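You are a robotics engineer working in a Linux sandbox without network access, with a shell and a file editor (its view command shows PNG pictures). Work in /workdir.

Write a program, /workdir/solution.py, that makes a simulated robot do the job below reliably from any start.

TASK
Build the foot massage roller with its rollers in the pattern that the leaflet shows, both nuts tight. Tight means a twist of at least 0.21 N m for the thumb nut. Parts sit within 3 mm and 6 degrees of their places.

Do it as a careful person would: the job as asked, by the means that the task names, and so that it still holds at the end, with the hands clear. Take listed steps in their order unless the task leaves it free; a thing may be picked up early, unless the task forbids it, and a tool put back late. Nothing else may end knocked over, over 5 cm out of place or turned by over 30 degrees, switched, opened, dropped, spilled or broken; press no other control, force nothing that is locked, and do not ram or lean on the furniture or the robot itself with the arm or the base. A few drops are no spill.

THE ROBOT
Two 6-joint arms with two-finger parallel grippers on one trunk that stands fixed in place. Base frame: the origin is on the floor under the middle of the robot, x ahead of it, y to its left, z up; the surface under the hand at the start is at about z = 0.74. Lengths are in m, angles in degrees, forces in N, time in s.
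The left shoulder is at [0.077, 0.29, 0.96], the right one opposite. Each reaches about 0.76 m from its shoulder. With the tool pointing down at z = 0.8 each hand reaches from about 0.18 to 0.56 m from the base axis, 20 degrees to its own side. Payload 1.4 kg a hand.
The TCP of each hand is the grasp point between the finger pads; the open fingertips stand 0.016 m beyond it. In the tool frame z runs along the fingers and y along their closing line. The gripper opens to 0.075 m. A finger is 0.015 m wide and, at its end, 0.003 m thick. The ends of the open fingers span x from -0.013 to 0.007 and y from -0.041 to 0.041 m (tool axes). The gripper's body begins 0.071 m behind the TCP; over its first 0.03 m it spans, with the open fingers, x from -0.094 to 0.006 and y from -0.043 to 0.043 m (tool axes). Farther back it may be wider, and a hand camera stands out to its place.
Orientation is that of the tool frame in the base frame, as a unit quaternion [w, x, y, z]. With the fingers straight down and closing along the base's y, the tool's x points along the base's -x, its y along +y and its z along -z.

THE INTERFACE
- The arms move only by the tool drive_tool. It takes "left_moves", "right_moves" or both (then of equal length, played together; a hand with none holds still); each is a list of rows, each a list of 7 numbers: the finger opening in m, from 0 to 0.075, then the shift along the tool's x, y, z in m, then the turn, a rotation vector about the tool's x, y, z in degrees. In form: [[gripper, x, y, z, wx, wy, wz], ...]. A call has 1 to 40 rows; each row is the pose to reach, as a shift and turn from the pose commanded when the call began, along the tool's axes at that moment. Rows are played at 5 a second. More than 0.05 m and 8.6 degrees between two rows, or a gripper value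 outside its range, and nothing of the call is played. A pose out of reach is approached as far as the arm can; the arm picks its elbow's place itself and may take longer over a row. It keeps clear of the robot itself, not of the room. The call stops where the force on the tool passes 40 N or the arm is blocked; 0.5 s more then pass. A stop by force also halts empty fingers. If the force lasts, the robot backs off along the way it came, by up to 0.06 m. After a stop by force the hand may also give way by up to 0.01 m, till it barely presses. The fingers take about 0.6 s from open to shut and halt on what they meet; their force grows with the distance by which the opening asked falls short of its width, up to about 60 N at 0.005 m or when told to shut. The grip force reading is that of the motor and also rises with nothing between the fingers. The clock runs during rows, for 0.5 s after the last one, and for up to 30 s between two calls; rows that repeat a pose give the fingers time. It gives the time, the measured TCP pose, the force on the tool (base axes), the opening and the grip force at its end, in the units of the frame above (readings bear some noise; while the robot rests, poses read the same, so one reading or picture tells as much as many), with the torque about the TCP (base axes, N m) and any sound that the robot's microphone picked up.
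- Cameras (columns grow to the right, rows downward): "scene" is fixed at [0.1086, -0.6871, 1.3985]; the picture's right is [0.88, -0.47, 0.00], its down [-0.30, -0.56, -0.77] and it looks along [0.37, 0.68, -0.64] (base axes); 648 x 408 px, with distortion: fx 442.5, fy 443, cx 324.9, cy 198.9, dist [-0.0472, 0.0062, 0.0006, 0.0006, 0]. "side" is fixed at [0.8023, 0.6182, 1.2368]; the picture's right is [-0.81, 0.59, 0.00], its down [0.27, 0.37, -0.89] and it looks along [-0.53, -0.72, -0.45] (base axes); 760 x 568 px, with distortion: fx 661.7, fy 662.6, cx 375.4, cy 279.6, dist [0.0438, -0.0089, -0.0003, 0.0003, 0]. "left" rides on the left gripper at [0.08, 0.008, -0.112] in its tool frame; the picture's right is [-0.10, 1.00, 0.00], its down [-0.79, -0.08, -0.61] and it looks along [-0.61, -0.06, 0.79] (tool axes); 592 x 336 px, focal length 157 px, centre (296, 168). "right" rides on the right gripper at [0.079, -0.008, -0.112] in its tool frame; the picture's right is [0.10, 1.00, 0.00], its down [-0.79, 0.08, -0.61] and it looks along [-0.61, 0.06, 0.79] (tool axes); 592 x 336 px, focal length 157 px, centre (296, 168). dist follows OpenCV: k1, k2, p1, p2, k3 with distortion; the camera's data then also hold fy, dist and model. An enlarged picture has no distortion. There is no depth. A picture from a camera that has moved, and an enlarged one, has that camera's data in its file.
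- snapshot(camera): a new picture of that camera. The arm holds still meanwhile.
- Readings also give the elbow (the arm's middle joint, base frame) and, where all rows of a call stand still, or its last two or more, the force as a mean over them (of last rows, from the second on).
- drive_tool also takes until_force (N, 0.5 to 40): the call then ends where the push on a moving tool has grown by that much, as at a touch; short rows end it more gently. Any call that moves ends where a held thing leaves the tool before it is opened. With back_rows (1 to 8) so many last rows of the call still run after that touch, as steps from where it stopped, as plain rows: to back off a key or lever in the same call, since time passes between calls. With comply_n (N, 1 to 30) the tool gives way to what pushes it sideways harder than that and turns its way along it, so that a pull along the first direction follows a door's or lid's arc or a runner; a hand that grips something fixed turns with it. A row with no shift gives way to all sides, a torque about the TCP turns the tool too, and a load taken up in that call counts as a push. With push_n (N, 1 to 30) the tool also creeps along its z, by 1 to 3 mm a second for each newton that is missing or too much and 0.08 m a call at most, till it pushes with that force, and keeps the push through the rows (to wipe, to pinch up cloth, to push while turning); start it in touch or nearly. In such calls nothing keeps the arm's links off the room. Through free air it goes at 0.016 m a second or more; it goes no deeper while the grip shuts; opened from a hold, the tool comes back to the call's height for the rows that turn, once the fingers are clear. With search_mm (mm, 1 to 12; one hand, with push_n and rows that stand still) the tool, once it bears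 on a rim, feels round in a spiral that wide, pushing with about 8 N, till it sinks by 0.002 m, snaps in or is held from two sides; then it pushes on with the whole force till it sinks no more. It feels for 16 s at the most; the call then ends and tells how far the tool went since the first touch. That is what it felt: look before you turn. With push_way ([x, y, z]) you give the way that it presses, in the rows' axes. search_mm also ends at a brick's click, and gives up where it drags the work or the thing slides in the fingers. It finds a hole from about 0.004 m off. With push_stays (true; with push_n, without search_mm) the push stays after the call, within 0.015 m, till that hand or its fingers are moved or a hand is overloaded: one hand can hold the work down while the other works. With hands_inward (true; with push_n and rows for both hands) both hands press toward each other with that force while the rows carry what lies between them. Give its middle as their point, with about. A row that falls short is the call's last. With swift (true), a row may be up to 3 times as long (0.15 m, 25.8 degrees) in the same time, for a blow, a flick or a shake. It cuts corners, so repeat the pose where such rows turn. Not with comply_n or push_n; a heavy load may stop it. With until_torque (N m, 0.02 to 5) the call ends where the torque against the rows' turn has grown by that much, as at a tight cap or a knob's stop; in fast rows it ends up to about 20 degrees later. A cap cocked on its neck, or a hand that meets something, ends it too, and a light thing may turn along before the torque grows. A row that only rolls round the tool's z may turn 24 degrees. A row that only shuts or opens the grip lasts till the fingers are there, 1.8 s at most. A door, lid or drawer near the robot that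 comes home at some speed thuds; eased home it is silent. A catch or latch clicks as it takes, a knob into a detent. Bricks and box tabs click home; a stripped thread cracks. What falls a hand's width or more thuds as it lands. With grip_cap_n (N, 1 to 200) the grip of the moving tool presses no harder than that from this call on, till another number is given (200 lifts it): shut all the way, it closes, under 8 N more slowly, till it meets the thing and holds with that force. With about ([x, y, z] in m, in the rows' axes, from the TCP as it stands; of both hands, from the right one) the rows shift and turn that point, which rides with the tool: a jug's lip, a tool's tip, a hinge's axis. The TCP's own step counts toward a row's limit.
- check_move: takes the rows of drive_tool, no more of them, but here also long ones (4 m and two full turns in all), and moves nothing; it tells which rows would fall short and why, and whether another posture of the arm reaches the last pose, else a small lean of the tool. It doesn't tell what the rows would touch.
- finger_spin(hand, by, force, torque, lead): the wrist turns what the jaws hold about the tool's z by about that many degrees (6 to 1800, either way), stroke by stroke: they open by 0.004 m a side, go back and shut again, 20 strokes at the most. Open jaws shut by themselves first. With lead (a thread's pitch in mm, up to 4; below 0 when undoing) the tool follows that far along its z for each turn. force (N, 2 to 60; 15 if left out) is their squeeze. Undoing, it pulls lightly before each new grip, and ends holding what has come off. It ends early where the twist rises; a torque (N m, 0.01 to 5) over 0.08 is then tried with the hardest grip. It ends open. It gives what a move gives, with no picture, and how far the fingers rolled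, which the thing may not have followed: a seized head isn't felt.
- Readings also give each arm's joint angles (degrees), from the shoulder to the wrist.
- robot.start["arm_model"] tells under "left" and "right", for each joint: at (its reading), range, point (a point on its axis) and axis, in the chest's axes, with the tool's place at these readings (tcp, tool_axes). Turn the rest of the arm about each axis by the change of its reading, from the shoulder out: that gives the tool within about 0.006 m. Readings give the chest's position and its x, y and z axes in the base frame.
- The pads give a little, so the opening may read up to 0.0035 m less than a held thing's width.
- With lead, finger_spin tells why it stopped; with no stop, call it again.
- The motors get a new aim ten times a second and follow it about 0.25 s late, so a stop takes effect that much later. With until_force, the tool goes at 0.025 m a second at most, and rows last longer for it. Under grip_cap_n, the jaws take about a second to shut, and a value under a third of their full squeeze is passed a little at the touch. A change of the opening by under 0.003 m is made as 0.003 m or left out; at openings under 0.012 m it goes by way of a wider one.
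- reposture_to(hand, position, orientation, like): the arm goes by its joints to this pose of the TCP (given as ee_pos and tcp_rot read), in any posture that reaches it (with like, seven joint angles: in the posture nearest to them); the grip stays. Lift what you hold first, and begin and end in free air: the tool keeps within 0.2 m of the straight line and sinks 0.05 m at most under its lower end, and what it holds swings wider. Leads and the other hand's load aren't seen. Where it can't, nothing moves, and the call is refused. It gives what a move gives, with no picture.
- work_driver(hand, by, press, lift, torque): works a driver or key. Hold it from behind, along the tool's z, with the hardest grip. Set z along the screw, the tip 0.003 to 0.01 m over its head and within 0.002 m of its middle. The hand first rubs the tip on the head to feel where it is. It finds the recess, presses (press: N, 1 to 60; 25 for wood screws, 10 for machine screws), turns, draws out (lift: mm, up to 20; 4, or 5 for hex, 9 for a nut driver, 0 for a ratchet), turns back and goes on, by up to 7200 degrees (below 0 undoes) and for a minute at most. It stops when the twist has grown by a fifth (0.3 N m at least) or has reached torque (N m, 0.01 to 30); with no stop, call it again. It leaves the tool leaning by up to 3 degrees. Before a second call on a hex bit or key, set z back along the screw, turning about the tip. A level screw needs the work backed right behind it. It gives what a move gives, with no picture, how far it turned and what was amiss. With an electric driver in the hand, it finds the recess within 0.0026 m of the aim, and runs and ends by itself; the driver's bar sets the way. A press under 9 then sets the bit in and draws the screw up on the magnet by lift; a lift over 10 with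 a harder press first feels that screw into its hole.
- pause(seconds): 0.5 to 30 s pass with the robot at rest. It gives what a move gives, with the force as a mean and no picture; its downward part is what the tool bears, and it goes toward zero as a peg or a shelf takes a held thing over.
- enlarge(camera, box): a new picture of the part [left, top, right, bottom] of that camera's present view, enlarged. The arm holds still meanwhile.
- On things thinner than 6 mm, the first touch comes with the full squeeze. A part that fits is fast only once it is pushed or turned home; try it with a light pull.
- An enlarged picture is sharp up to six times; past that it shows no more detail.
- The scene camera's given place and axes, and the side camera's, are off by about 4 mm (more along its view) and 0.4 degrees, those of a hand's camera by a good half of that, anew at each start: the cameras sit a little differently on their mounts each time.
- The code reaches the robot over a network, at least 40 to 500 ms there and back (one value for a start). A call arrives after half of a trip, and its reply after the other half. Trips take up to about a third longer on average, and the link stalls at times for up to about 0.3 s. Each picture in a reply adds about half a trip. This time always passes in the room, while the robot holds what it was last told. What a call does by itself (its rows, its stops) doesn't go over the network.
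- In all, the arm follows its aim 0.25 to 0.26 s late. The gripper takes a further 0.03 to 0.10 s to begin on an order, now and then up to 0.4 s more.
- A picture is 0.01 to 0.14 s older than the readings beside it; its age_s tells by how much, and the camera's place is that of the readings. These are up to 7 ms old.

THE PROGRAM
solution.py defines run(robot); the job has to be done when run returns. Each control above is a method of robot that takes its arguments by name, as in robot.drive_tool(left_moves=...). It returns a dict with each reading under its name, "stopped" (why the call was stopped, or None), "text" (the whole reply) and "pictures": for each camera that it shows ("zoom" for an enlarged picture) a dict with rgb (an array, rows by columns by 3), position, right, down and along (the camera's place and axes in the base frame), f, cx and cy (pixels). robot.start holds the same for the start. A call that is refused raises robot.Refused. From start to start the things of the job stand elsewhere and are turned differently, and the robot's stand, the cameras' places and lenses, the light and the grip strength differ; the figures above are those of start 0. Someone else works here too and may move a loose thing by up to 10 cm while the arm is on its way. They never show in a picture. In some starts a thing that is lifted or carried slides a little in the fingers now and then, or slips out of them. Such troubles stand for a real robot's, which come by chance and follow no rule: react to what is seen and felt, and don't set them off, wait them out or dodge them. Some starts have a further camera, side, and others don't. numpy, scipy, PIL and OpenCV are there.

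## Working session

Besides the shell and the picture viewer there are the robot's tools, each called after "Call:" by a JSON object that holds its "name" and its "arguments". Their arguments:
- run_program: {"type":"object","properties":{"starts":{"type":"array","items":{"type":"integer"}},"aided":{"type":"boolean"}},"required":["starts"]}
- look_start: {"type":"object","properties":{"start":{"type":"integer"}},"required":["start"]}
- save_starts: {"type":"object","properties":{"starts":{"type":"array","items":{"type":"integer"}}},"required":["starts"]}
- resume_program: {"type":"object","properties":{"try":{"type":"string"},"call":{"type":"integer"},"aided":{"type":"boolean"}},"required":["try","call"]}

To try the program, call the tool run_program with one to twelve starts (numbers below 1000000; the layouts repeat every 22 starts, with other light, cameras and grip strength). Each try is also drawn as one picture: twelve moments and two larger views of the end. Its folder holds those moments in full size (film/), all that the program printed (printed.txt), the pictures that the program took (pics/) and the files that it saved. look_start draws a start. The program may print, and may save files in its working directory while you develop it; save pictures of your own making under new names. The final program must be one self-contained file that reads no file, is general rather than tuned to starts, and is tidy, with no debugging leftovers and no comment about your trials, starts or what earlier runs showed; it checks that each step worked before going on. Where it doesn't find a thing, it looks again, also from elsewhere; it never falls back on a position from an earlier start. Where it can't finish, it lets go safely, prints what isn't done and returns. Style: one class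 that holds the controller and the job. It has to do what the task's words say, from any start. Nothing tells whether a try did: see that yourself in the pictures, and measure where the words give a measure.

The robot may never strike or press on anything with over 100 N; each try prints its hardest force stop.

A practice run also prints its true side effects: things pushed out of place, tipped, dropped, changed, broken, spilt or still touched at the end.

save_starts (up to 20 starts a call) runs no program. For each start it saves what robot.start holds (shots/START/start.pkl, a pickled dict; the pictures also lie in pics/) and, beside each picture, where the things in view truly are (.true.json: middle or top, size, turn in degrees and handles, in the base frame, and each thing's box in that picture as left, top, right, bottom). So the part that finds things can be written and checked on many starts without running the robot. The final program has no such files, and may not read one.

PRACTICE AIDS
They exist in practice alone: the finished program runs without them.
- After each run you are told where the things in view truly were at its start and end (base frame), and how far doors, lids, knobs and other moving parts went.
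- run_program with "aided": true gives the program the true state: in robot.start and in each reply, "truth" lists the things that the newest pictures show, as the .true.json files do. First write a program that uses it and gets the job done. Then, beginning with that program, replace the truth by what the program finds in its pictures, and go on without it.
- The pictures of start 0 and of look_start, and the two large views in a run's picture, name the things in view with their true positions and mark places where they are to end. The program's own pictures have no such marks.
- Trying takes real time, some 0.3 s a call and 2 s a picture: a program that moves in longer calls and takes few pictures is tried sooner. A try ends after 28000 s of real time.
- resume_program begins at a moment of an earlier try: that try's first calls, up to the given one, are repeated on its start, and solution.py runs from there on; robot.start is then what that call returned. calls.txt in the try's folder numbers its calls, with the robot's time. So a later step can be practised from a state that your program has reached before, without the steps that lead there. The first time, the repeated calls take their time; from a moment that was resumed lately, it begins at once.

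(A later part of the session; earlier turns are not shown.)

```bash
cd /workdir && ls && wc -l src/*.py && cat src/a_geometry.py src/b_vision.py
```

```text
__pycache__
build.sh
core.py
dev.py
dv.py
e1.py
e2.py
e3.py
harness.py
lib.py
mk.sh
mont.py
pics
py
rs.sh
runs
shots
solution.py
spy.py
src
st.py
start0
tmp
x1.py
x2.py
x3.py
x4.py
x5.py
x6.py
x7.py
x8.py
x9.py
  482 src/a_geometry.py
  275 src/b_vision.py
  195 src/c_finding.py
  329 src/d_control.py
   43 src/e_job.py
   78 src/f_survey.py
  384 src/g_hands.py
 1786 total
"""Builds the foot massage roller: axles, three layers of rollers, top rail and thumb nuts.

Every thing is a body of known shape whose outline is fitted to the pictures. The same fits
calibrate the cameras and the arms, whose readings are off by millimetres and degrees.
Lengths are in metres; angles are in radians unless they are called yaw, tilt or degrees.
"""
import itertools
import math
from contextlib import suppress
from functools import lru_cache
from types import SimpleNamespace as Record

import cv2
import numpy as np
from scipy.spatial import ConvexHull, cKDTree
from scipy.spatial.transform import Rotation

X, Y, Z = np.eye(3)

# ---------------------------------------------------------------------------- the kit

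TABLE_Z = 0.740
BOARD_Z = 0.752
AXLE_FOOT = 0.755
BASE_TOP = 0.770
SHOULDER_Z = 0.8675
AXLE_TOP = 0.879
RAIL_TOP = 0.8835
STUD_TOP = 0.894
ROLLER_LENGTH = 0.032
AXLE_SEATS = (0.051, 0.017, -0.017, -0.051)
STUD_SEATS = (0.086, -0.086)
RACK_SEATS = (0.072, 0.024, -0.024, -0.072)
ROLLERS = ("ribbed", "fluted", "knobbly")
HOVER = 0.05

# How the inside of an edge differs from its outside, as a direction in log colour.
ANY, DARK, COOL = range(3)
TONES = np.array([[0, 0, 0], [-0.58, -0.58, -0.58], [-1.2, 0, 1.2]], np.float32)


def piece(half, corner=0.0, at=(0, 0, 0), rings=(), sides=(), rim=None, holes=(), bore=0.0,
          lines=()):
    """An upright prism with rounded corners, and the edges by which it is recognised.

    rings: (height, radius, first degree, last degree, samples, tone), 0 degrees facing the eye.
    sides: (lowest, highest, radius, samples). rim: the tone of a flat piece's outline.
    lines: (start, end, outward direction, samples) of straight edges that are dark inside.
    """
    marks = [(h, r, a, 0, tone) for h, r, a0, a1, n, tone in rings for a in np.linspace(a0, a1, n)]
    marks += [(h, r, a, 1, ANY) for h0, h1, r, n in sides for h in np.linspace(h0, h1, n)
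              for a in (-90, 90)]
    return Record(half=np.array(half), corner=corner, at=np.array(at, float),
                  marks=np.array(marks), rim=rim, holes=holes, bore=bore, lines=lines)


def turned(radius, half_length, **more):
    return piece((radius, radius, half_length), radius, **more)


SHAPES = {
    "ribbed": [turned(0.014, 0.016, sides=[(-0.0128, 0.0128, 0.0139, 5)], rings=[
        (0.016, 0.012, 135, 225, 6, ANY), (0.016, 0.012, -50, 50, 6, ANY),
        (0.015, 0.0044, 60, 300, 9, DARK), (-0.0136, 0.014, -60, 60, 7, ANY),
        *[(rib, 0.014, -45, 45, 4, ANY) for rib in (-0.0068, -0.0004, 0.006)]])],
    "fluted": [turned(0.014, 0.016, sides=[(-0.007, 0.007, 0.0138, 5)], rings=[
        (0.016, 0.0132, 105, 255, 7, ANY), (0.016, 0.0132, -60, 60, 6, ANY),
        (0.015, 0.0044, 60, 300, 9, DARK), (-0.016, 0.0132, -60, 60, 7, ANY)])],
    "knobbly": [turned(0.014, 0.016, sides=[(-0.012, 0.012, 0.0133, 4)], rings=[
        (0.016, 0.0126, 110, 250, 7, ANY), (0.016, 0.0126, -60, 60, 6, ANY),
        (0.015, 0.0044, 60, 300, 9, DARK), (-0.016, 0.0126, -50, 50, 7, ANY)])],
    "nut": [turned(0.015, 0.007, sides=[(-0.004, 0.004, 0.015, 3)], rings=[
        (0.007, 0.015, 105, 255, 9, ANY), (0.007, 0.015, -60, 60, 6, ANY),
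        (0.006, 0.0043, 60, 300, 9, DARK), (-0.007, 0.015, -70, 70, 9, ANY)])],
    "axle": [turned(0.004, 0.062, sides=[(-0.057, 0.057, 0.004, 20)], rings=[
        (0.062, 0.0022, 140, 220, 4, ANY), (-0.0595, 0.004, 40, 65, 2, ANY),
        (-0.0595, 0.004, -65, -40, 2, ANY), (-0.062, 0.0022, -30, 30, 3, ANY)])],
    "rail": [piece((0.022, 0.102, 0.008), 0.016, rim=ANY, holes=AXLE_SEATS + STUD_SEATS,
                   bore=0.0045)],
    "frame": [piece((0.022, 0.102, 0.009), 0.016, (0, 0, -0.009), rim=ANY, holes=AXLE_SEATS,
                    bore=0.0037)]
    + [turned(0.007, 0.04875, at=(0, y, 0.04875), sides=[(-0.044, 0.044, 0.007, 12)],
              rings=[(0.04875, 0.007, -130, 130, 9, ANY)]) for y in STUD_SEATS]
    + [turned(0.004, 0.01325, at=(0, y, 0.11075), sides=[(-0.01, 0.0, 0.004, 3)])
       for y in STUD_SEATS],
    "rack": [piece((0.014, 0.09, 0.015), 0.003, rim=DARK)],
    "board": [piece((0.135, 0.33, 0.006), 0.001, (-0.02, 0, -0.006), rim=COOL)]
    + [piece((0.006, 0.012, 0.006), at=(x, y, 0.006)) for x in (-0.0285, 0.0285)
       for y in (-0.068, 0.068)]
    + [piece((0.013, 0.006, 0.006), at=(0, y, 0.006)) for y in (-0.1085, 0.1085)],
    "fingertips": [piece((0, 0, 0), lines=[
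        ((0.007, s * 0.0406, 0.014), (0.007, s * 0.0445, -0.008), s * Y, 10),
        ((-0.0067, s * 0.0375, 0.013), (-0.0158, s * 0.0375, 0.003), -s * Y, 8),
        ((0.007, s * 0.0381, 0.016), (0.007, s * 0.0392, 0.016), X, 3)]) for s in (-1, 1)],
    "table": [piece((1, 1, 0.02), at=(0, 0, -0.02))],
    "plate": [piece((0.122, 0.43, 0.034))],
    "mast": [turned(0.04, 0.5)],
    "cloth": [turned(0.026, 0.022)],
    "leaflet": [piece((0.1485, 0.21, 0.0005), 0.001, (0.1485, 0, 0), rim=ANY)],
}


def body(kind, p, R=np.eye(3)):
    """A thing with its pose; cov is that pose's uncertainty, or None if fits may not move it."""
    return Record(identity=object(), kind=kind, half=SHAPES[kind][0].half, p=np.array(p, float),
                  R=np.array(R), cov=None, support=0.0, seen=0, tried=[])


def place(thing, entry, axle=None):
    """The seat in which a part has this thing's pose, and which it enters so far above that."""
    seat = body(thing.kind, thing.p, thing.R)
    seat.entry, seat.axle, seat.part = entry, axle, None
    seat.approach = entry + (0.008 if thing.kind == "rail" else 0.015) if entry else HOVER
    return seat


# ---------------------------------------------------------------------------- rotations

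def rot_x(a):
    c, s = math.cos(a), math.sin(a)
    return np.array([[1, 0, 0], [0, c, -s], [0, s, c]])


def rot_y(a):
    c, s = math.cos(a), math.sin(a)
    return np.array([[c, 0, s], [0, 1, 0], [-s, 0, c]])


def rot_z(a):
    c, s = math.cos(a), math.sin(a)
    return np.array([[c, -s, 0], [s, c, 0], [0, 0, 1]])


def rotation(vector):
    return cv2.Rodrigues(np.array(vector, float))[0]


def rotvec(R):
    return Rotation.from_matrix(R).as_rotvec()


def norm(v):
    return np.linalg.norm(v, axis=-1)


def unit(v):
    return v / (norm(v)[..., None] + 1e-12)


def swing(a, b):
    """The least rotation that takes direction a to direction b."""
    axis = np.cross(a, b)
    return rotation(unit(axis) * math.atan2(norm(axis), np.dot(a, b)))


def difference(pose, other):
    """Shift and rotation vector that lead from other to pose."""
    return np.r_[pose[0] - other[0], rotvec(pose[1] @ other[1].T)]


def compose(pose, local):
    return pose[0] + pose[1] @ local[0], pose[1] @ local[1]


def invert(pose):
    return -pose[0] @ pose[1], pose[1].T


def pose_of(thing):
    return thing.p, thing.R


def raised(pose, height):
    return pose[0] + height * Z, pose[1]


def orbited(pose, centre, degrees):
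    """A pose after a turn about the upright axis through the centre."""
    turn = rot_z(math.radians(degrees))
    return centre + turn @ (pose[0] - centre), turn @ pose[1]


def spread(shift, degrees, axes=np.eye(3), lever=np.zeros(3)):
    """Covariance of a pose from its standard deviations along and about the given axes.

    lever leads to the pose from the point about which it may turn.
    """
    effect = np.block([[axes, np.cross(axes.T, lever).T], [0 * axes, axes]])
    sigma = np.r_[np.ones(3) * shift, np.ones(3) * np.radians(degrees)]
    return effect @ np.diag(sigma ** 2 + 1e-12) @ effect.T


# ---------------------------------------------------------------------------- the arms

SIDE = {"left": 1.0, "right": -1.0}
TOOL_DOWN = np.diag([-1.0, 1.0, -1.0])
JOINT_LOW = np.radians([-148, -88, -66, -178, -88, -118])
JOINT_HIGH = np.radians([148, 118, 85, -2, 88, 118])
LINKS = np.array([[0.02, 0, 0], [0, 0, 0.264], [0.245, 0, 0.06], [0, 0, -0.074], [0, 0, 0],
                  [-0.044, 0, -0.1663]])
JOINT_TURNS = (rot_z, rot_y, rot_y, rot_y, rot_x, rot_z)
JOINT_AXES = (2, 1, 1, 1, 0, 2)
LINK_WEIGHTS = np.array([0, 12, 9, 4.5, 3.5, 6])
MAX_GAP = 0.075


def attitude(yaw, tilt):
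    """Tool axes with the fingers leaning ahead by tilt, toward yaw, closing level."""
    return rot_z(math.radians(yaw)) @ rot_y(-math.radians(tilt)) @ TOOL_DOWN


def heading(direction):
    return math.degrees(math.atan2(direction[1], direction[0]))


def arm_root(hand):
    return np.array([0.06, 0.3 * SIDE[hand], 0.96])


def chain(hand, joints):
    """Places of the six joints and the TCP, the joints' axes, and the tool's axes."""
    R, points, axes = np.eye(3), [arm_root(hand)], []
    for angle, turn, axis, link in zip(joints, JOINT_TURNS, JOINT_AXES, LINKS):
        R = R @ turn(angle)
        axes.append(R[:, axis])
        points.append(points[-1] + R @ link)
    return np.array(points), np.array(axes), R @ TOOL_DOWN


def forward(hand, joints):
    points, _, R = chain(hand, joints)
    return points[-1], R


def inverse(hand, p, R):
    """Joint angles for a tool pose; a pose too far away gives an elbow beyond its range."""
    G = R @ TOOL_DOWN
    wrist = p - G @ LINKS[5] - arm_root(hand)
    base = math.atan2(wrist[1], wrist[0])
    M = rot_z(-base) @ G
    pitch = math.atan2(M[0, 2], M[2, 2])
    out = math.hypot(wrist[0], wrist[1]) - LINKS[0, 0] - LINKS[3, 2] * math.sin(pitch)
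    up = wrist[2] - LINKS[3, 2] * math.cos(pitch)
    upper, fore = norm(LINKS[1:3])
    far = min(max(math.hypot(out, up), 0.05), upper + fore - 1e-6)
    shoulder = math.atan2(out, up) - math.acos((upper ** 2 + far ** 2 - fore ** 2) / (2 * upper * far))
    elbow = (math.pi / 2 + math.atan2(LINKS[2, 2], LINKS[2, 0])
             - math.acos((upper ** 2 + fore ** 2 - far ** 2) / (2 * upper * fore)))
    return np.array([base, shoulder, elbow, pitch - shoulder - elbow,
                     -math.asin(min(max(M[1, 2], -1), 1)), math.atan2(M[1, 0], M[1, 1])])


def joint_room(joints):
    """Degrees left to the nearest joint limit."""
    return math.degrees(min((joints - JOINT_LOW).min(), (JOINT_HIGH - joints).min()))


def within_range(joints):
    """The nearest joint angles in range, the shoulder making up for a more bent elbow."""
    margin = math.radians(3)
    clipped = np.clip(joints, JOINT_LOW + margin, JOINT_HIGH - margin)
    clipped[1] -= (clipped[2] - joints[2]) / 2
    return clipped


def joint_path(hand, stations, step=0.035, degrees=7):
    """Evenly spaced joint angles from the first station, through the others, to the last."""
    dense = np.concatenate([np.linspace(a, b, 12) for a, b in zip(stations, stations[1:])])
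    rates = np.array([jacobian(hand, a) @ (b - a) for a, b in zip(dense, dense[1:])])
    rows = np.r_[0, np.maximum(norm(rates[:, :3]) / step + 1e-9,
                               np.degrees(norm(rates[:, 3:])) / degrees).cumsum()]
    marks = np.linspace(0, rows[-1], 2 + int(rows[-1]))[1:]
    return np.array([np.interp(marks, rows, column) for column in dense.T]).T


def jacobian(hand, joints):
    points, axes, _ = chain(hand, joints)
    return np.r_[np.cross(axes, points[-1] - points[:-1]).T, axes.T]


def gravity_load(hand, joints):
    points, axes, _ = chain(hand, joints)
    weights = np.triu(np.tile(LINK_WEIGHTS, (6, 1)))
    lever = weights @ ((points[:-1] + points[1:]) / 2) - weights.sum(1)[:, None] * points[:-1]
    return lever[:, 0] * axes[:, 1] - lever[:, 1] * axes[:, 0]


# An arm's errors: joint offsets, joint play, offsets that change with posture, sag per load,
# root shift, camera shift and camera turn.
OFFSET, PLAY, WARP, SAG = (slice(k, k + 6) for k in range(0, 24, 6))
ROOT, MOUNT, AIM = (slice(k, k + 3) for k in range(24, 33, 3))
ERROR_SIGMA = np.r_[np.radians([0.8, 0.8, 0.8, 2.5, 2.5, 3.0]),
                    np.radians([0.12, 0.05, 0.06, 0.08, 0.10, 0.08]),
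                    np.radians([0.2] * 6),
                    np.radians([0.001, 0.06, 0.06, 0.5, 0.4, 0.3]),
                    [0.01] * 3, [0.003] * 3, np.radians([0.25] * 3)]


def joint_errors(hand, joints, errors):
    return errors[OFFSET] + errors[PLAY] + errors[WARP] + errors[SAG] * gravity_load(hand, joints)


def true_pose(hand, joints, errors):
    """Where the tool is when the joints read so."""
    p, R = forward(hand, joints + joint_errors(hand, joints, errors))
    return p + errors[ROOT], R


def camera_pose(hand, joints, errors, mount):
    p, R = true_pose(hand, joints, errors)
    return p + R @ (mount[0] + errors[MOUNT]), R @ rotation(errors[AIM]) @ mount[1]


def joints_for(hand, pose, errors):
    """What the joints read when the tool is at this pose."""
    joints = inverse(hand, pose[0] - errors[ROOT], pose[1])
    return joints - joint_errors(hand, joints - errors[OFFSET], errors)


# ---------------------------------------------------------------------------- solids

FACETS = 18
PRISM = np.array([[math.cos(a), math.sin(a), 0] for a in np.arange(16) * math.pi / 8] + [Z, -Z])

# Sections of a finger from its tip back: tool z, least tool x, thickness.
FINGER = ((0.016, -0.007, 0.003), (-0.015, -0.034, 0.007), (-0.032, -0.058, 0.013),
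          (-0.056, -0.094, 0.022))
FINGER_FRONT = 0.007


def solids(bodies):
    """Each piece of the bodies as the planes (normal, offset) that bound it."""
    found = []
    for thing in bodies:
        normals = PRISM @ thing.R.T
        for part in SHAPES[thing.kind]:
            core = part.half - [part.corner, part.corner, 0]
            reach = np.abs(PRISM) @ core + part.corner * (PRISM[:, 2] == 0)
            found.append(np.c_[normals, -reach - normals @ (thing.p + thing.R @ part.at)])
    return np.array(found).reshape(-1, FACETS, 4)


def hull_planes(corners):
    planes = np.unique(ConvexHull(corners).equations.round(6), axis=0)
    return planes[np.arange(FACETS) % len(planes)]


def box_corners(*spans):
    return np.array(list(itertools.product(*spans)))


def around(thing, margin):
    """The corners of a box that holds a part."""
    corners = box_corners(*[(-half, half) for half in thing.half + margin])
    return thing.p + (SHAPES[thing.kind][0].at + corners) @ thing.R.T


def skin(corners, step):
    """Points all over the faces of a block whose corners are ordered as box_corners does."""
    shares = box_corners(*[np.linspace(0, 1, 2 + int(norm(corners[7] - corners[7 - k]) / step))
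                           for k in (4, 2, 1)])
    shares = shares[np.any(shares % 1 == 0, axis=1), None]
    return np.where(box_corners(*[(0, 1)] * 3), shares, 1 - shares).prod(2) @ corners


@lru_cache(maxsize=None)
def surface(kind):
    """Points all over a part, in its own axes."""
    part = SHAPES[kind][0]
< truncated lines 411-500 >
...mkeys(ROLLERS, (0.008, 0.012))}


@lru_cache(maxsize=None)
def pinch(kind, spin, tilt, depth=0.008, back=0.0):
    """The tool's pose in the axes of a part that it holds across its axis.

    That axis crosses the fingers at the tool z given by depth, unless they grip farther back.
    """
    R, lean = attitude(spin, tilt), math.radians(tilt)
    height = TIP_HEIGHTS[kind] + 0.01 * max(math.sin(lean), 0) + (0.016 - depth) * math.cos(lean)
    return height * Z - R @ [-0.003, 0, depth] - back * np.cross(R[:, 1], Z), R


def grasps(thing):
    """The tool poses that take a part from above, each with its style: tilt, depth and back."""
    rail = thing.kind == "rail"
    for R, spin, *style in itertools.product(
            (thing.R, thing.R @ rot_x(math.pi)), (90, 270) if rail else range(0, 360, 10),
            range(-90, 81, 10), DEPTHS[thing.kind], (0, 0.035, 0.07) if rail else (0,)):
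        if R[2, 2] > -0.7:
            pose = compose((thing.p, R), pinch(thing.kind, spin, *style))
            if pose[1][2, 2] < -0.15:
                yield tuple(style), pose

# ---------------------------------------------------------------------------- outlines

def round_outline(part, centres, axis, eye):
    """Edge samples of a turned piece, for one centre or for many."""
    to_eye = eye - centres
    height = (to_eye @ axis)[..., None]
    radial = to_eye - height * axis
    up = (np.where(height < 0, -1, 1) * axis)[..., None, :]
    front = unit(radial)[..., None, :]
    across = np.cross(up, front)
    h, r, degrees, on_side, tone = part.marks.T
    hidden = np.arcsin(np.minimum(part.corner / (norm(radial) + 1e-9), 0.8))[..., None]
    angle = (np.radians(degrees) - hidden * np.sin(np.radians(degrees)))[..., None]
    outward = np.cos(angle) * front + np.sin(angle) * across
    tangent = np.where(on_side[:, None] > 0, up, np.cross(up, outward))
    points = centres[..., None, :] + h[:, None] * up + r[:, None] * outward
    return points, tangent, outward, tone.astype(int)


def flat_outline(part, centre, R, eye):
    """Edge samples of a flat piece: its rims and the holes in its upper face."""
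    (a, b, c), r = part.half, part.corner
    step = max(0.007, b / 25)
    flat = [((s * a, y, 0), s * X) for s in (-1, 1) for y in np.arange(r - b + 0.003, b - r, step)]
    flat += [((x, s * b, 0), s * Y) for s in (-1, 1) for x in np.arange(r - a + 0.002, a - r, step)]
    for angle in np.radians(np.arange(11.25, 360, 22.5)) if r > 0.01 else ():
        out = rot_z(angle)[:, 0]
        flat.append((np.sign(out) * [a - r, b - r, 0] + r * out, out))
    points, outward = np.array(flat).transpose(1, 0, 2)
    facing = np.sum((R.T @ (eye - centre) - points) * outward, axis=1) > 0
    upper = ~facing | (part.rim == ANY)
    points = np.r_[points[upper] + c * Z, points[facing] - c * Z]
    outward = np.r_[outward[upper], outward[facing]]
    tone = np.full(len(points), part.rim)
    for y in part.holes:
        points = np.r_[points, y * Y + c * Z + part.bore * PRISM[:16:2]]
        outward = np.r_[outward, PRISM[:16:2]]
        tone = np.r_[tone, [DARK] * 8]
    return centre + points @ R.T, np.cross(Z, outward) @ R.T, outward @ R.T, tone


def outline(thing, eye):
    """Points on a body's edges with their tangents, outward directions and tones."""
    found = []
    for part in SHAPES[thing.kind]:
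        centre = thing.p + thing.R @ part.at
        if len(part.marks):
            found.append(round_outline(part, centre, thing.R[:, 2], eye))
        elif part.rim is not None:
            found.append(flat_outline(part, centre, thing.R, eye))
        for start, end, outward, count in part.lines:
            points = centre + np.linspace(start, end, count) @ thing.R.T
            found.append((points, unit(np.gradient(points, axis=0)), [thing.R @ outward] * count,
                          [DARK] * count))
    return [np.concatenate(column) for column in zip(*found)]


# ---------------------------------------------------------------------------- pictures

# Makes differences of colour count for more than differences of brightness.
VIVID = (4 * np.eye(3) - 1).astype(np.float32)


def picture(data):
    """A camera's reply as a picture without distortion, with pixel centres at whole numbers."""
    rgb = np.ascontiguousarray(data["rgb"])
    f, centre = data["f"], np.array([data["cx"], data["cy"]]) - 0.5
    if np.any(data.get("dist", 0)):
        lens = np.array([[f, 0, centre[0]], [0, data["fy"], centre[1]], [0, 0, 1]])
        plain = np.array([[f, 0, centre[0]], [0, f, centre[1]], [0, 0, 1]])
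        rgb = cv2.undistort(rgb, lens, np.array(data["dist"], float), None, plain)
    return Record(rgb=rgb, f=f, centre=centre, size=np.array(rgb.shape[1::-1]), fields={})


def stated_pose(data):
    axes = np.c_[data["right"], data["down"], data["along"]]
    return np.array(data["position"], float), Rotation.from_matrix(axes).as_matrix()


def project(pic, local):
    """Pixels of points that are given in the camera's axes."""
    return pic.centre + pic.f * local[..., :2] / np.maximum(local[..., 2:], 1e-4)


def within(pic, pixels, margin=3):
    return np.all((pixels > margin) & (pixels < pic.size - 1 - margin), axis=-1)


def box_around(lens, view, points):
    """The part of a camera's picture that holds the points, or None if they are not in it."""
    pixels = project(lens, (points - view.p) @ view.R)
    middle = (pixels.min(0) + pixels.max(0)) / 2
    half = np.maximum(np.ptp(pixels, axis=0) / 2 + 2, lens.size / 12)
    low, high = np.clip([middle - half, middle + half], 0, lens.size).astype(int)
    return [*low.tolist(), *high.tolist()] if (high - low).min() > 30 else None


def image_direction(local, direction):
    return unit(direction[..., :2] * local[..., 2:] - local[..., :2] * direction[..., 2:])


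def look_up(image, pixels):
    at = np.clip(pixels + 0.5, 0, np.array(image.shape[1::-1]) - 1).astype(int)
    return image[at[..., 1], at[..., 0]]


def edge_field(pic, blur):
    """Per pixel, the doubled angle of the edge's normal, of length 1 on a distinct edge."""
    if blur not in pic.fields:
        tones = cv2.GaussianBlur(np.log(pic.rgb + np.float32(25)), (0, 0), blur) @ VIVID
        gx, gy = (cv2.Sobel(tones, cv2.CV_32F, *order, scale=blur / 8) for order in ((1, 0), (0, 1)))
        xx, xy, yy = (gx * gx).sum(2), (gx * gy).sum(2), (gy * gy).sum(2)
        field = np.dstack([xx - yy, 2 * xy]) / (xx + yy + 0.07 ** 2)[..., None]
        pic.fields[blur] = field.astype(np.float16)
    return pic.fields[blur]


def agreement(pic, local, tangent, blur):
    """How well edge samples (camera axes) lie along the picture's edges, and which are in it."""
    pixels = project(pic, local)
    field = look_up(edge_field(pic, blur), pixels)
    t = image_direction(local, tangent)
    score = (field[..., 0] * (t[..., 1] ** 2 - t[..., 0] ** 2)
             - field[..., 1] * 2 * t[..., 0] * t[..., 1])
    inside = within(pic, pixels)
    return score * inside, inside


def blur_for(pic, distance, tolerance):
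    """The blur at which edges that are off by the tolerance still count."""
    return float(2 ** np.clip(round(math.log2(0.6 * tolerance * pic.f / distance)), 0, 4))


def find_edges(pic, pixels, normals, tone, reach):
    """Offset along each normal to the likeliest edge within reach, and that edge's weight."""
    half = int(min(1.6 * reach.max(), 60)) + 3
    steps = np.arange(-half, half + 1)
    line = pixels[:, None] + steps[:, None] * normals[:, None]
    along = (normals[:, ::-1] * [1, -1])[:, None]
    profile = np.mean([cv2.remap(pic.rgb, (line + k * along).astype(np.float32), None,
                                 cv2.INTER_LINEAR, borderMode=cv2.BORDER_REPLICATE)
                       for k in (-1.5, -0.5, 0.5, 1.5)], axis=0, dtype=np.float32)
    kernel = np.array([[-0.25, -0.5, 0, 0.5, 0.25]], np.float32)
    slope = norm(cv2.filter2D(profile, -1, kernel))
    contrast = cv2.filter2D(np.log(profile + 25), -1, -kernel)
    strength = np.where((tone == ANY)[:, None], norm(contrast),
                        np.einsum("nsc,nc->ns", contrast, TONES[tone]))[:, 1:-1]
    before, here, after = slope[:, :-2], slope[:, 1:-1], slope[:, 2:]
    offset = steps[1:-1] + 0.5 * (before - after) / np.minimum(before - 2 * here + after, -1e-6)
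    far = np.abs(offset) / reach[:, None]
    peak = (here >= before) & (here > after) & (strength > 0.045) & (far < 1.6)
    merit = peak * np.sqrt(np.clip(strength, 0, 0.5)) * np.exp(-0.5 * np.minimum(far, 9) ** 2)
    rows, best = np.arange(len(pixels)), merit.argmax(1)
    weight = peak[rows, best] * np.clip(strength[rows, best] / 0.15, 0, 1)
    return offset[rows, best] * (weight > 0), weight


def edge_residuals(view, pic, samples, reach):
    """Distances from samples to the edges found, as (points, sideways directions, distances,
    weights, noise), all in the room's axes and units."""
    points, tangent, outward, tone = samples
    local = (points - view.p) @ view.R
    keep = within(pic, project(pic, local))
    if not keep.any():
        return None
    local = local[keep]
    normals = image_direction(local, tangent[keep] @ view.R)[:, ::-1] * [1, -1]
    inward = np.sum(normals * image_direction(local, outward[keep] @ view.R), axis=1) < 0
    normals[inward] *= -1
    sideways = np.c_[normals, -np.sum(normals * local[:, :2], axis=1) / local[:, 2]]
    pixel = local[:, 2] / pic.f / norm(sideways)
    offset, weight = find_edges(pic, project(pic, local), normals, tone[keep],
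                                np.maximum(reach / pixel, 1.2))
    return (points[keep], unit(sideways) @ view.R.T, offset * pixel, weight,
            np.hypot(0.35 * pixel, 0.00015))


def narrowing(reach):
    """How far from the outlines a fit looks for edges, round by round."""
    return [*(reach * 0.6 ** np.arange(max(1, round(math.log(0.0006 / reach, 0.6))))), 0.0006]


def fit(views, things, scenery, reaches):
    """Moves the views and things that have a covariance till outlines and pictures agree.

    Their covariances shrink accordingly, and each thing learns how many of its edge samples
    were in sight (seen) and what share of them was found (support).
    """
    free = [item for item in (*views, *things) if item.cov is not None]
    slot = {id(item): slice(6 * k, 6 * k + 6) for k, item in enumerate(free)}
    priors = [((item.p, item.R), np.linalg.inv(item.cov)) for item in free]
    for reach in reaches:
        planes = solids({id(item): item for item in (*things, *scenery)}.values())
        blocks = [(None, np.zeros((0, 6 * len(free))), *np.zeros((3, 0)))]
        for view, thing in itertools.product(views, things):
            samples = outline(thing, view.p)
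            visible = in_sight(view.p, samples[0], np.r_[planes, view.blockers])
            for pic in view.pictures:
                found = edge_residuals(view, pic, [column[visible] for column in samples], reach)
                if found:
                    points, sideways, *rest = found
                    rows = np.zeros((len(points), 6 * len(free)))
                    for item, sign in ((thing, 1), (view, -1)):
                        if item.cov is not None:
                            rows[:, slot[id(item)]] = sign * np.c_[
                                sideways, np.cross(points - item.p, sideways)]
                    blocks.append((thing, rows, *rest))
        rows, miss, weight, noise = (np.concatenate(column) for column in list(zip(*blocks))[1:])
        belief, pull = np.zeros((6 * len(free),) * 2), np.zeros(6 * len(free))
        for item, (pose, certainty) in zip(free, priors):
            belief[slot[id(item)], slot[id(item)]] = certainty
            pull[slot[id(item)]] = certainty @ difference(pose, (item.p, item.R))
        step = np.zeros(6 * len(free))
        for width in reach * np.array([1, 0.5, 0.25, 0.12, 0.12]):
            outlier = ((miss - rows @ step) / np.hypot(width, 1.5 * noise)) ** 2
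            weighted = rows.T * (weight / (1 + outlier) ** 2 / (2 * noise) ** 2)
            certainty = belief + weighted @ rows
            step = np.linalg.solve(certainty, pull + weighted @ miss)
        for item in free:
            change = step[slot[id(item)]]
            item.p, item.R = item.p + change[:3], rotation(change[3:]) @ item.R
    covariance = np.linalg.inv(certainty)
    for item in free:
        item.cov = covariance[slot[id(item)], slot[id(item)]]
    for thing in things:
        hits = [(weight > 0) & (np.abs(miss - rows @ step) < 0.0003 + 2 * noise)
                for owner, rows, miss, weight, noise in blocks if owner is thing]
        thing.seen = sum(map(len, hits))
        thing.support = sum(map(np.sum, hits)) / max(thing.seen, 1)


def visible_outline(view, things, scenery):
    points, tangent = (np.concatenate(column) for column in
                       list(zip(*[outline(thing, view.p) for thing in things]))[:2])
    keep = in_sight(view.p, points, np.r_[solids([*things, *scenery]), view.blockers])
    return points[keep], tangent[keep]


def grid(*spans, step):
    """All combinations of offsets within plus and minus each span."""
    return box_corners(*[np.arange(-int(span / step), int(span / step) + 1) * step for span in spans])


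def seek(views, things, scenery, shifts, turns, tolerance, reluctance=0):
    """Shifts and turns the things together, about the first, to where they match best."""
    pivot = things[0].p
    total, count = np.zeros((2, len(turns), len(shifts)))
    for view in views:
        points, tangent = visible_outline(view, things, scenery)
        stride = 1 + len(points) // 150
        for (k, turn), pic in itertools.product(enumerate(turns), view.pictures):
            local = ((points[::stride] - pivot) @ turn.T + pivot - view.p) @ view.R
            score, inside = agreement(pic, local + (shifts @ view.R)[:, None],
                                      tangent[::stride] @ turn.T @ view.R,
                                      blur_for(pic, norm(pivot - view.p), tolerance))
            total[k] += score.sum(1)
            count[k] += inside.sum(1)
    merit = total / np.maximum(count, 0.7 * count.max() + 1)
    moves = np.hypot(norm(shifts), 0.05 * norm(rotvec(turns))[:, None])
    k, best = np.unravel_index((merit - reluctance * moves).argmax(), merit.shape)
    for thing in things:
        thing.p, thing.R = pivot + turns[k] @ (thing.p - pivot) + shifts[best], turns[k] @ thing.R
    return merit[k, best]


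def best_view_turn(view, things, pivot, span, step):
    """The turn of a view about the pivot, within span, that matches the things best."""
    points, tangent = (column[::2] for column in visible_outline(view, things, []))
    turns = Rotation.from_rotvec(grid(span, span, span, step=step)).as_matrix()
    pic = view.pictures[0]
    score, _ = agreement(pic, ((points - pivot) @ turns + pivot - view.p) @ view.R,
                         tangent @ turns @ view.R, blur_for(pic, 1, 1.5 * step))
    return turns[score.sum(1).argmax()]
```

```bash
cd /workdir && cat src/c_finding.py
```

```text
# ---------------------------------------------------------------------------- finding the parts

# Log colour of each kind against the board, and in print against the paper:
# red less green, green less blue, half the brightness.
COLOURS = {"ribbed": (0.22, 0.38, 0.05), "fluted": (-0.38, 0.36, -0.2),
           "knobbly": (0.33, 0.23, -0.3), "nut": (0, 0, -0.3)}
PRINTED = {"ribbed": (0.18, 0.27, -0.37), "fluted": (-0.31, 0.26, -0.52), "knobbly": (0.2, 0.12, -0.6)}
SEEN = 0.43


def floor_at(board, places):
    """Height of the board or the table under each place."""
    slab = SHAPES["board"][0]
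    local = (places - board.p) @ board.R - slab.at
    return np.where(np.all(np.abs(local[..., :2]) < slab.half[:2] + 0.002, axis=-1), BOARD_Z, TABLE_Z)


def is_upright(thing):
    return abs(thing.R[2, 2]) > 0.7


def is_racked(thing):
    return thing.kind == "axle" and is_upright(thing)


def resting(board, kind, places, R):
    """The centres of a part that rests at the places."""
    lifted = floor_at(board, places) + SHAPES[kind][0].half[2 if abs(R[2, 2]) > 0.7 else 0]
    return places * [1, 1, 0] + lifted[..., None] * Z


def likeness(views, kind, centres, turns, planes, tolerance):
    """How well a part would match the pictures, for each turn and each of the centres."""
    total, count = np.zeros((2, len(turns), len(centres)))
    part = SHAPES[kind][0]
    for view in views:
        for pic in view.pictures:
            shown = within(pic, project(pic, (centres - view.p) @ view.R), 8)
            shown[shown] = in_sight(view.p, centres[shown], np.r_[planes, view.blockers])
            if not shown.any():
                continue
            middle = centres[shown].mean(0)
            blur = blur_for(pic, norm(middle - view.p), tolerance)
            batches = np.array_split(np.flatnonzero(shown), 1 + shown.sum() // 1500)
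            for (k, R), batch in itertools.product(enumerate(turns), batches):
                if part.rim is None:
                    points, tangent = round_outline(part, centres[batch], R[:, 2], view.p)[:2]
                else:
                    points, tangent = (each[::3] for each in flat_outline(part, middle, R, view.p)[:2])
                    points = points - middle + centres[batch, None]
                score, inside = agreement(pic, (points - view.p) @ view.R, tangent @ view.R, blur)
                total[k, batch] += score.mean(1)
                count[k, batch] += inside.mean(1)
    return total / (count + 0.3)


def showing(views, point):
    """The views, with only those pictures that the point lies in."""
    narrowed = [Record(**{**vars(view), "cov": None, "pictures": [
        pic for pic in view.pictures if within(pic, project(pic, (point - view.p) @ view.R))]})
        for view in views]
    return [view for view in narrowed if view.pictures]


def shade(view, pic, points, planes):
    """The log colour of those of the points that the picture shows."""
    pixels = project(pic, (points - view.p) @ view.R)
    shown = within(pic, pixels) & in_sight(view.p, points, np.r_[planes, view.blockers])
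    return np.log(look_up(pic.rgb, pixels[shown]).mean(0) + 10) if shown.sum() > 8 else None


def colour_of(views, thing, board, planes):
    spots = board.p + grid(0.11, 0.31, 0, step=0.02) @ board.R.T
    found = []
    for view in showing(views, thing.p):
        for pic in view.pictures:
            own, grey = (shade(view, pic, points, planes)
                         for points in (thing.p + 0.7 * surface(thing.kind) @ thing.R.T, spots))
            if own is not None and grey is not None:
                found.append(own - grey)
    return np.median(found or [np.zeros(3)], axis=0)


def nearest_colour(colour, palette):
    """How far a colour is from the nearest in the palette, and that one's kind."""
    r, g, b = colour
    return min((norm(np.array([r - g, g - b, (r + g + b) / 6]) - known), kind) for kind, known in palette.items())


def certainty(views, thing, planes):
    """How surely a part is where it has just been fitted, up to 1."""
    return (likeness(views, thing.kind, thing.p[None], [thing.R], planes, 0.001).item() + thing.support) / 2


def pin_down(views, thing, scenery, span, swerve=8):
    """Refines a resting part's place and direction; tells how surely it is there, up to 1.

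    The part may shift by the span, and turn by so many steps of 3 mm at its end.
    """
    views, planes = showing(views, thing.p), solids(scenery)
    step = 0 if thing.kind != "rail" and is_upright(thing) else 0.003 / thing.half.max()
    turns = [rot_z(a) @ thing.R for a in np.unique(step * np.arange(-swerve, swerve + 1))]
    centres = thing.p + grid(span, span, 0, step=0.002)
    scores = likeness(views, thing.kind, centres, turns, planes, 0.002)
    thing.p, thing.R = centres[scores.max(0).argmax()], turns[scores.max(1).argmax()]
    thing.cov = spread([span / 3, span / 3, 0.0001], [0.01, 0.01, math.degrees(step)])
    fit(views, [thing], scenery, narrowing(0.002))
    thing.cov = None
    return certainty(views, thing, planes)


def candidates(views, kind, turns, places, board, scenery, tolerance):
    """The places and turns at which a part matches better than nearby, best first."""
    planes = solids(scenery)
    places = places[distances(resting(board, "ribbed", places, np.eye(3)), planes) > 0.008]
    places = resting(board, kind, places, turns[0])
    scores = likeness(views, kind, places, turns, planes, tolerance)
    best = scores.max(0)
    while best.max() > 0.1:
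        k = best.argmax()
        yield body(kind, places[k], turns[scores[:, k].argmax()])
        best[norm(places - places[k]) < 0.02] = 0


def find_parts(views, wanted, board, scenery, middle, spans):
    """Those of the wanted kinds (one entry a part) that rest within the spans about the middle."""
    wanted, found, rated = list(wanted), [], []
    flat = [rot_z(a) for a in np.radians(range(0, 180, 10))]
    lying = [R @ rot_y(math.pi / 2) for R in flat]
    for kinds, turns, step, tolerance, least in (
            (("rail",), flat, 0.014, 0.014, 0.55),
            (ROLLERS, flat[:1], 0.006, 0.006, 0.55),
            (("nut",), flat[:1], 0.006, 0.006, 0.55),
            (("fluted", "knobbly"), lying[::3], 0.004, 0.004, SEEN),
            (("axle",), lying, 0.008, 0.008, SEEN),
            (("nut",), lying[::3], 0.006, 0.006, SEEN),
            (("ribbed",), lying[::2], 0.004, 0.001, 0.38)):
        beside, places = scenery + found, middle + grid(*spans, 0, step=step)
        for thing in itertools.islice(candidates(views, kinds[0], turns, places, board, beside, tolerance),
                                      40 * any(kind in wanted for kind in kinds)):
            if thing.kind in COLOURS:
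                thing.kind = nearest_colour(colour_of(views, thing, board, solids(beside)), COLOURS)[1]
            if thing.kind in kinds and thing.kind in wanted and len(showing(views, thing.p)) > 1:
                rated.append((pin_down(views, thing, beside, step + 0.003), thing))
        for score, thing in sorted(rated, key=lambda entry: -entry[0]):
            if score > least and thing.kind in wanted and distances(thing.p[None], solids(found))[0] > 0.009:
                wanted.remove(thing.kind)
                found.append(thing)
    return found


def find_cloth(views, board):
    """Stumps that cover what is bright yellow on the table."""
    places = board.p + grid(0.3, 0.66, 0, step=0.03)
    votes = np.zeros(len(places))
    for view in views:
        for pic in view.pictures:
            pixels = project(pic, (places - view.p) @ view.R)
            r, g, b = np.log(look_up(cv2.blur(pic.rgb, (5, 5)), pixels) + 10.0).T
            shown = within(pic, pixels) & in_sight(view.p, places, view.blockers)
            votes += shown * np.where((g - b > 0.75) & (r > g), 1, -2)
    return [body("cloth", p + 0.01 * Z) for p in places[(votes > 0) & (floor_at(board, places) < BOARD_Z)]]


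def find_leaflet(view, board):
    """The leaflet that leans behind the board, or None."""
    leaflet = body("leaflet", board.p + board.R @ [0.22, 0, -0.01], board.R @ rot_y(-math.radians(60)))
    for span, step, degrees in ((0.16, 0.012, 24), (0.016, 0.004, 4)):
        seek([view], [leaflet], [], grid(0.7 * span, span, 0, step=step),
             [rot_z(a) for a in np.radians(np.linspace(-degrees, degrees, 13))], step)
    leaflet.cov = spread(0.006, 1.5)
    fit([view], [leaflet], [], narrowing(0.005))
    leaflet.cov = None
    corners = [corner for corner in around(leaflet, 0)[::2] if showing([view], corner)]
    return leaflet if len(corners) >= 3 and leaflet.support > 0.55 else None


def drawn_rollers(leaflet):
    """Where the leaflet's picture of the finished thing shows each roller, by layer and axle."""
    return np.array([[leaflet.p + leaflet.R @ [0.0396 + 0.0094 * layer - 0.004 * k, 0.1193 - 0.0129 * k, 0]
                      for k in range(len(AXLE_SEATS))] for layer in range(3)])


def read_pattern(view, leaflet, scenery):
    """The kinds of roller in the leaflet, by layer and axle, or None unless all are plain to see."""
    patch = grid(0.0019, 0.0025, 0, step=0.0006) @ leaflet.R.T
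    spots, planes, readings = drawn_rollers(leaflet), solids(scenery), []
    for shift in grid(0.005, 0.005, 0, step=0.0015) @ leaflet.R.T:
        paper, *shades = (shade(view, view.pictures[-1], spot + shift + patch, planes)
                          for spot in (spots[0, 0] + 0.035 * leaflet.R[:, 1], *spots.reshape(-1, 3)))
        if all(colour is not None for colour in (paper, *shades)):
            doubts, kinds = zip(*[nearest_colour(colour - paper, PRINTED) for colour in shades])
            readings.append((max(doubts), np.reshape(kinds, spots.shape[:2]).tolist()))
    return min(readings)[1] if readings and min(readings)[0] < 0.13 else None
```

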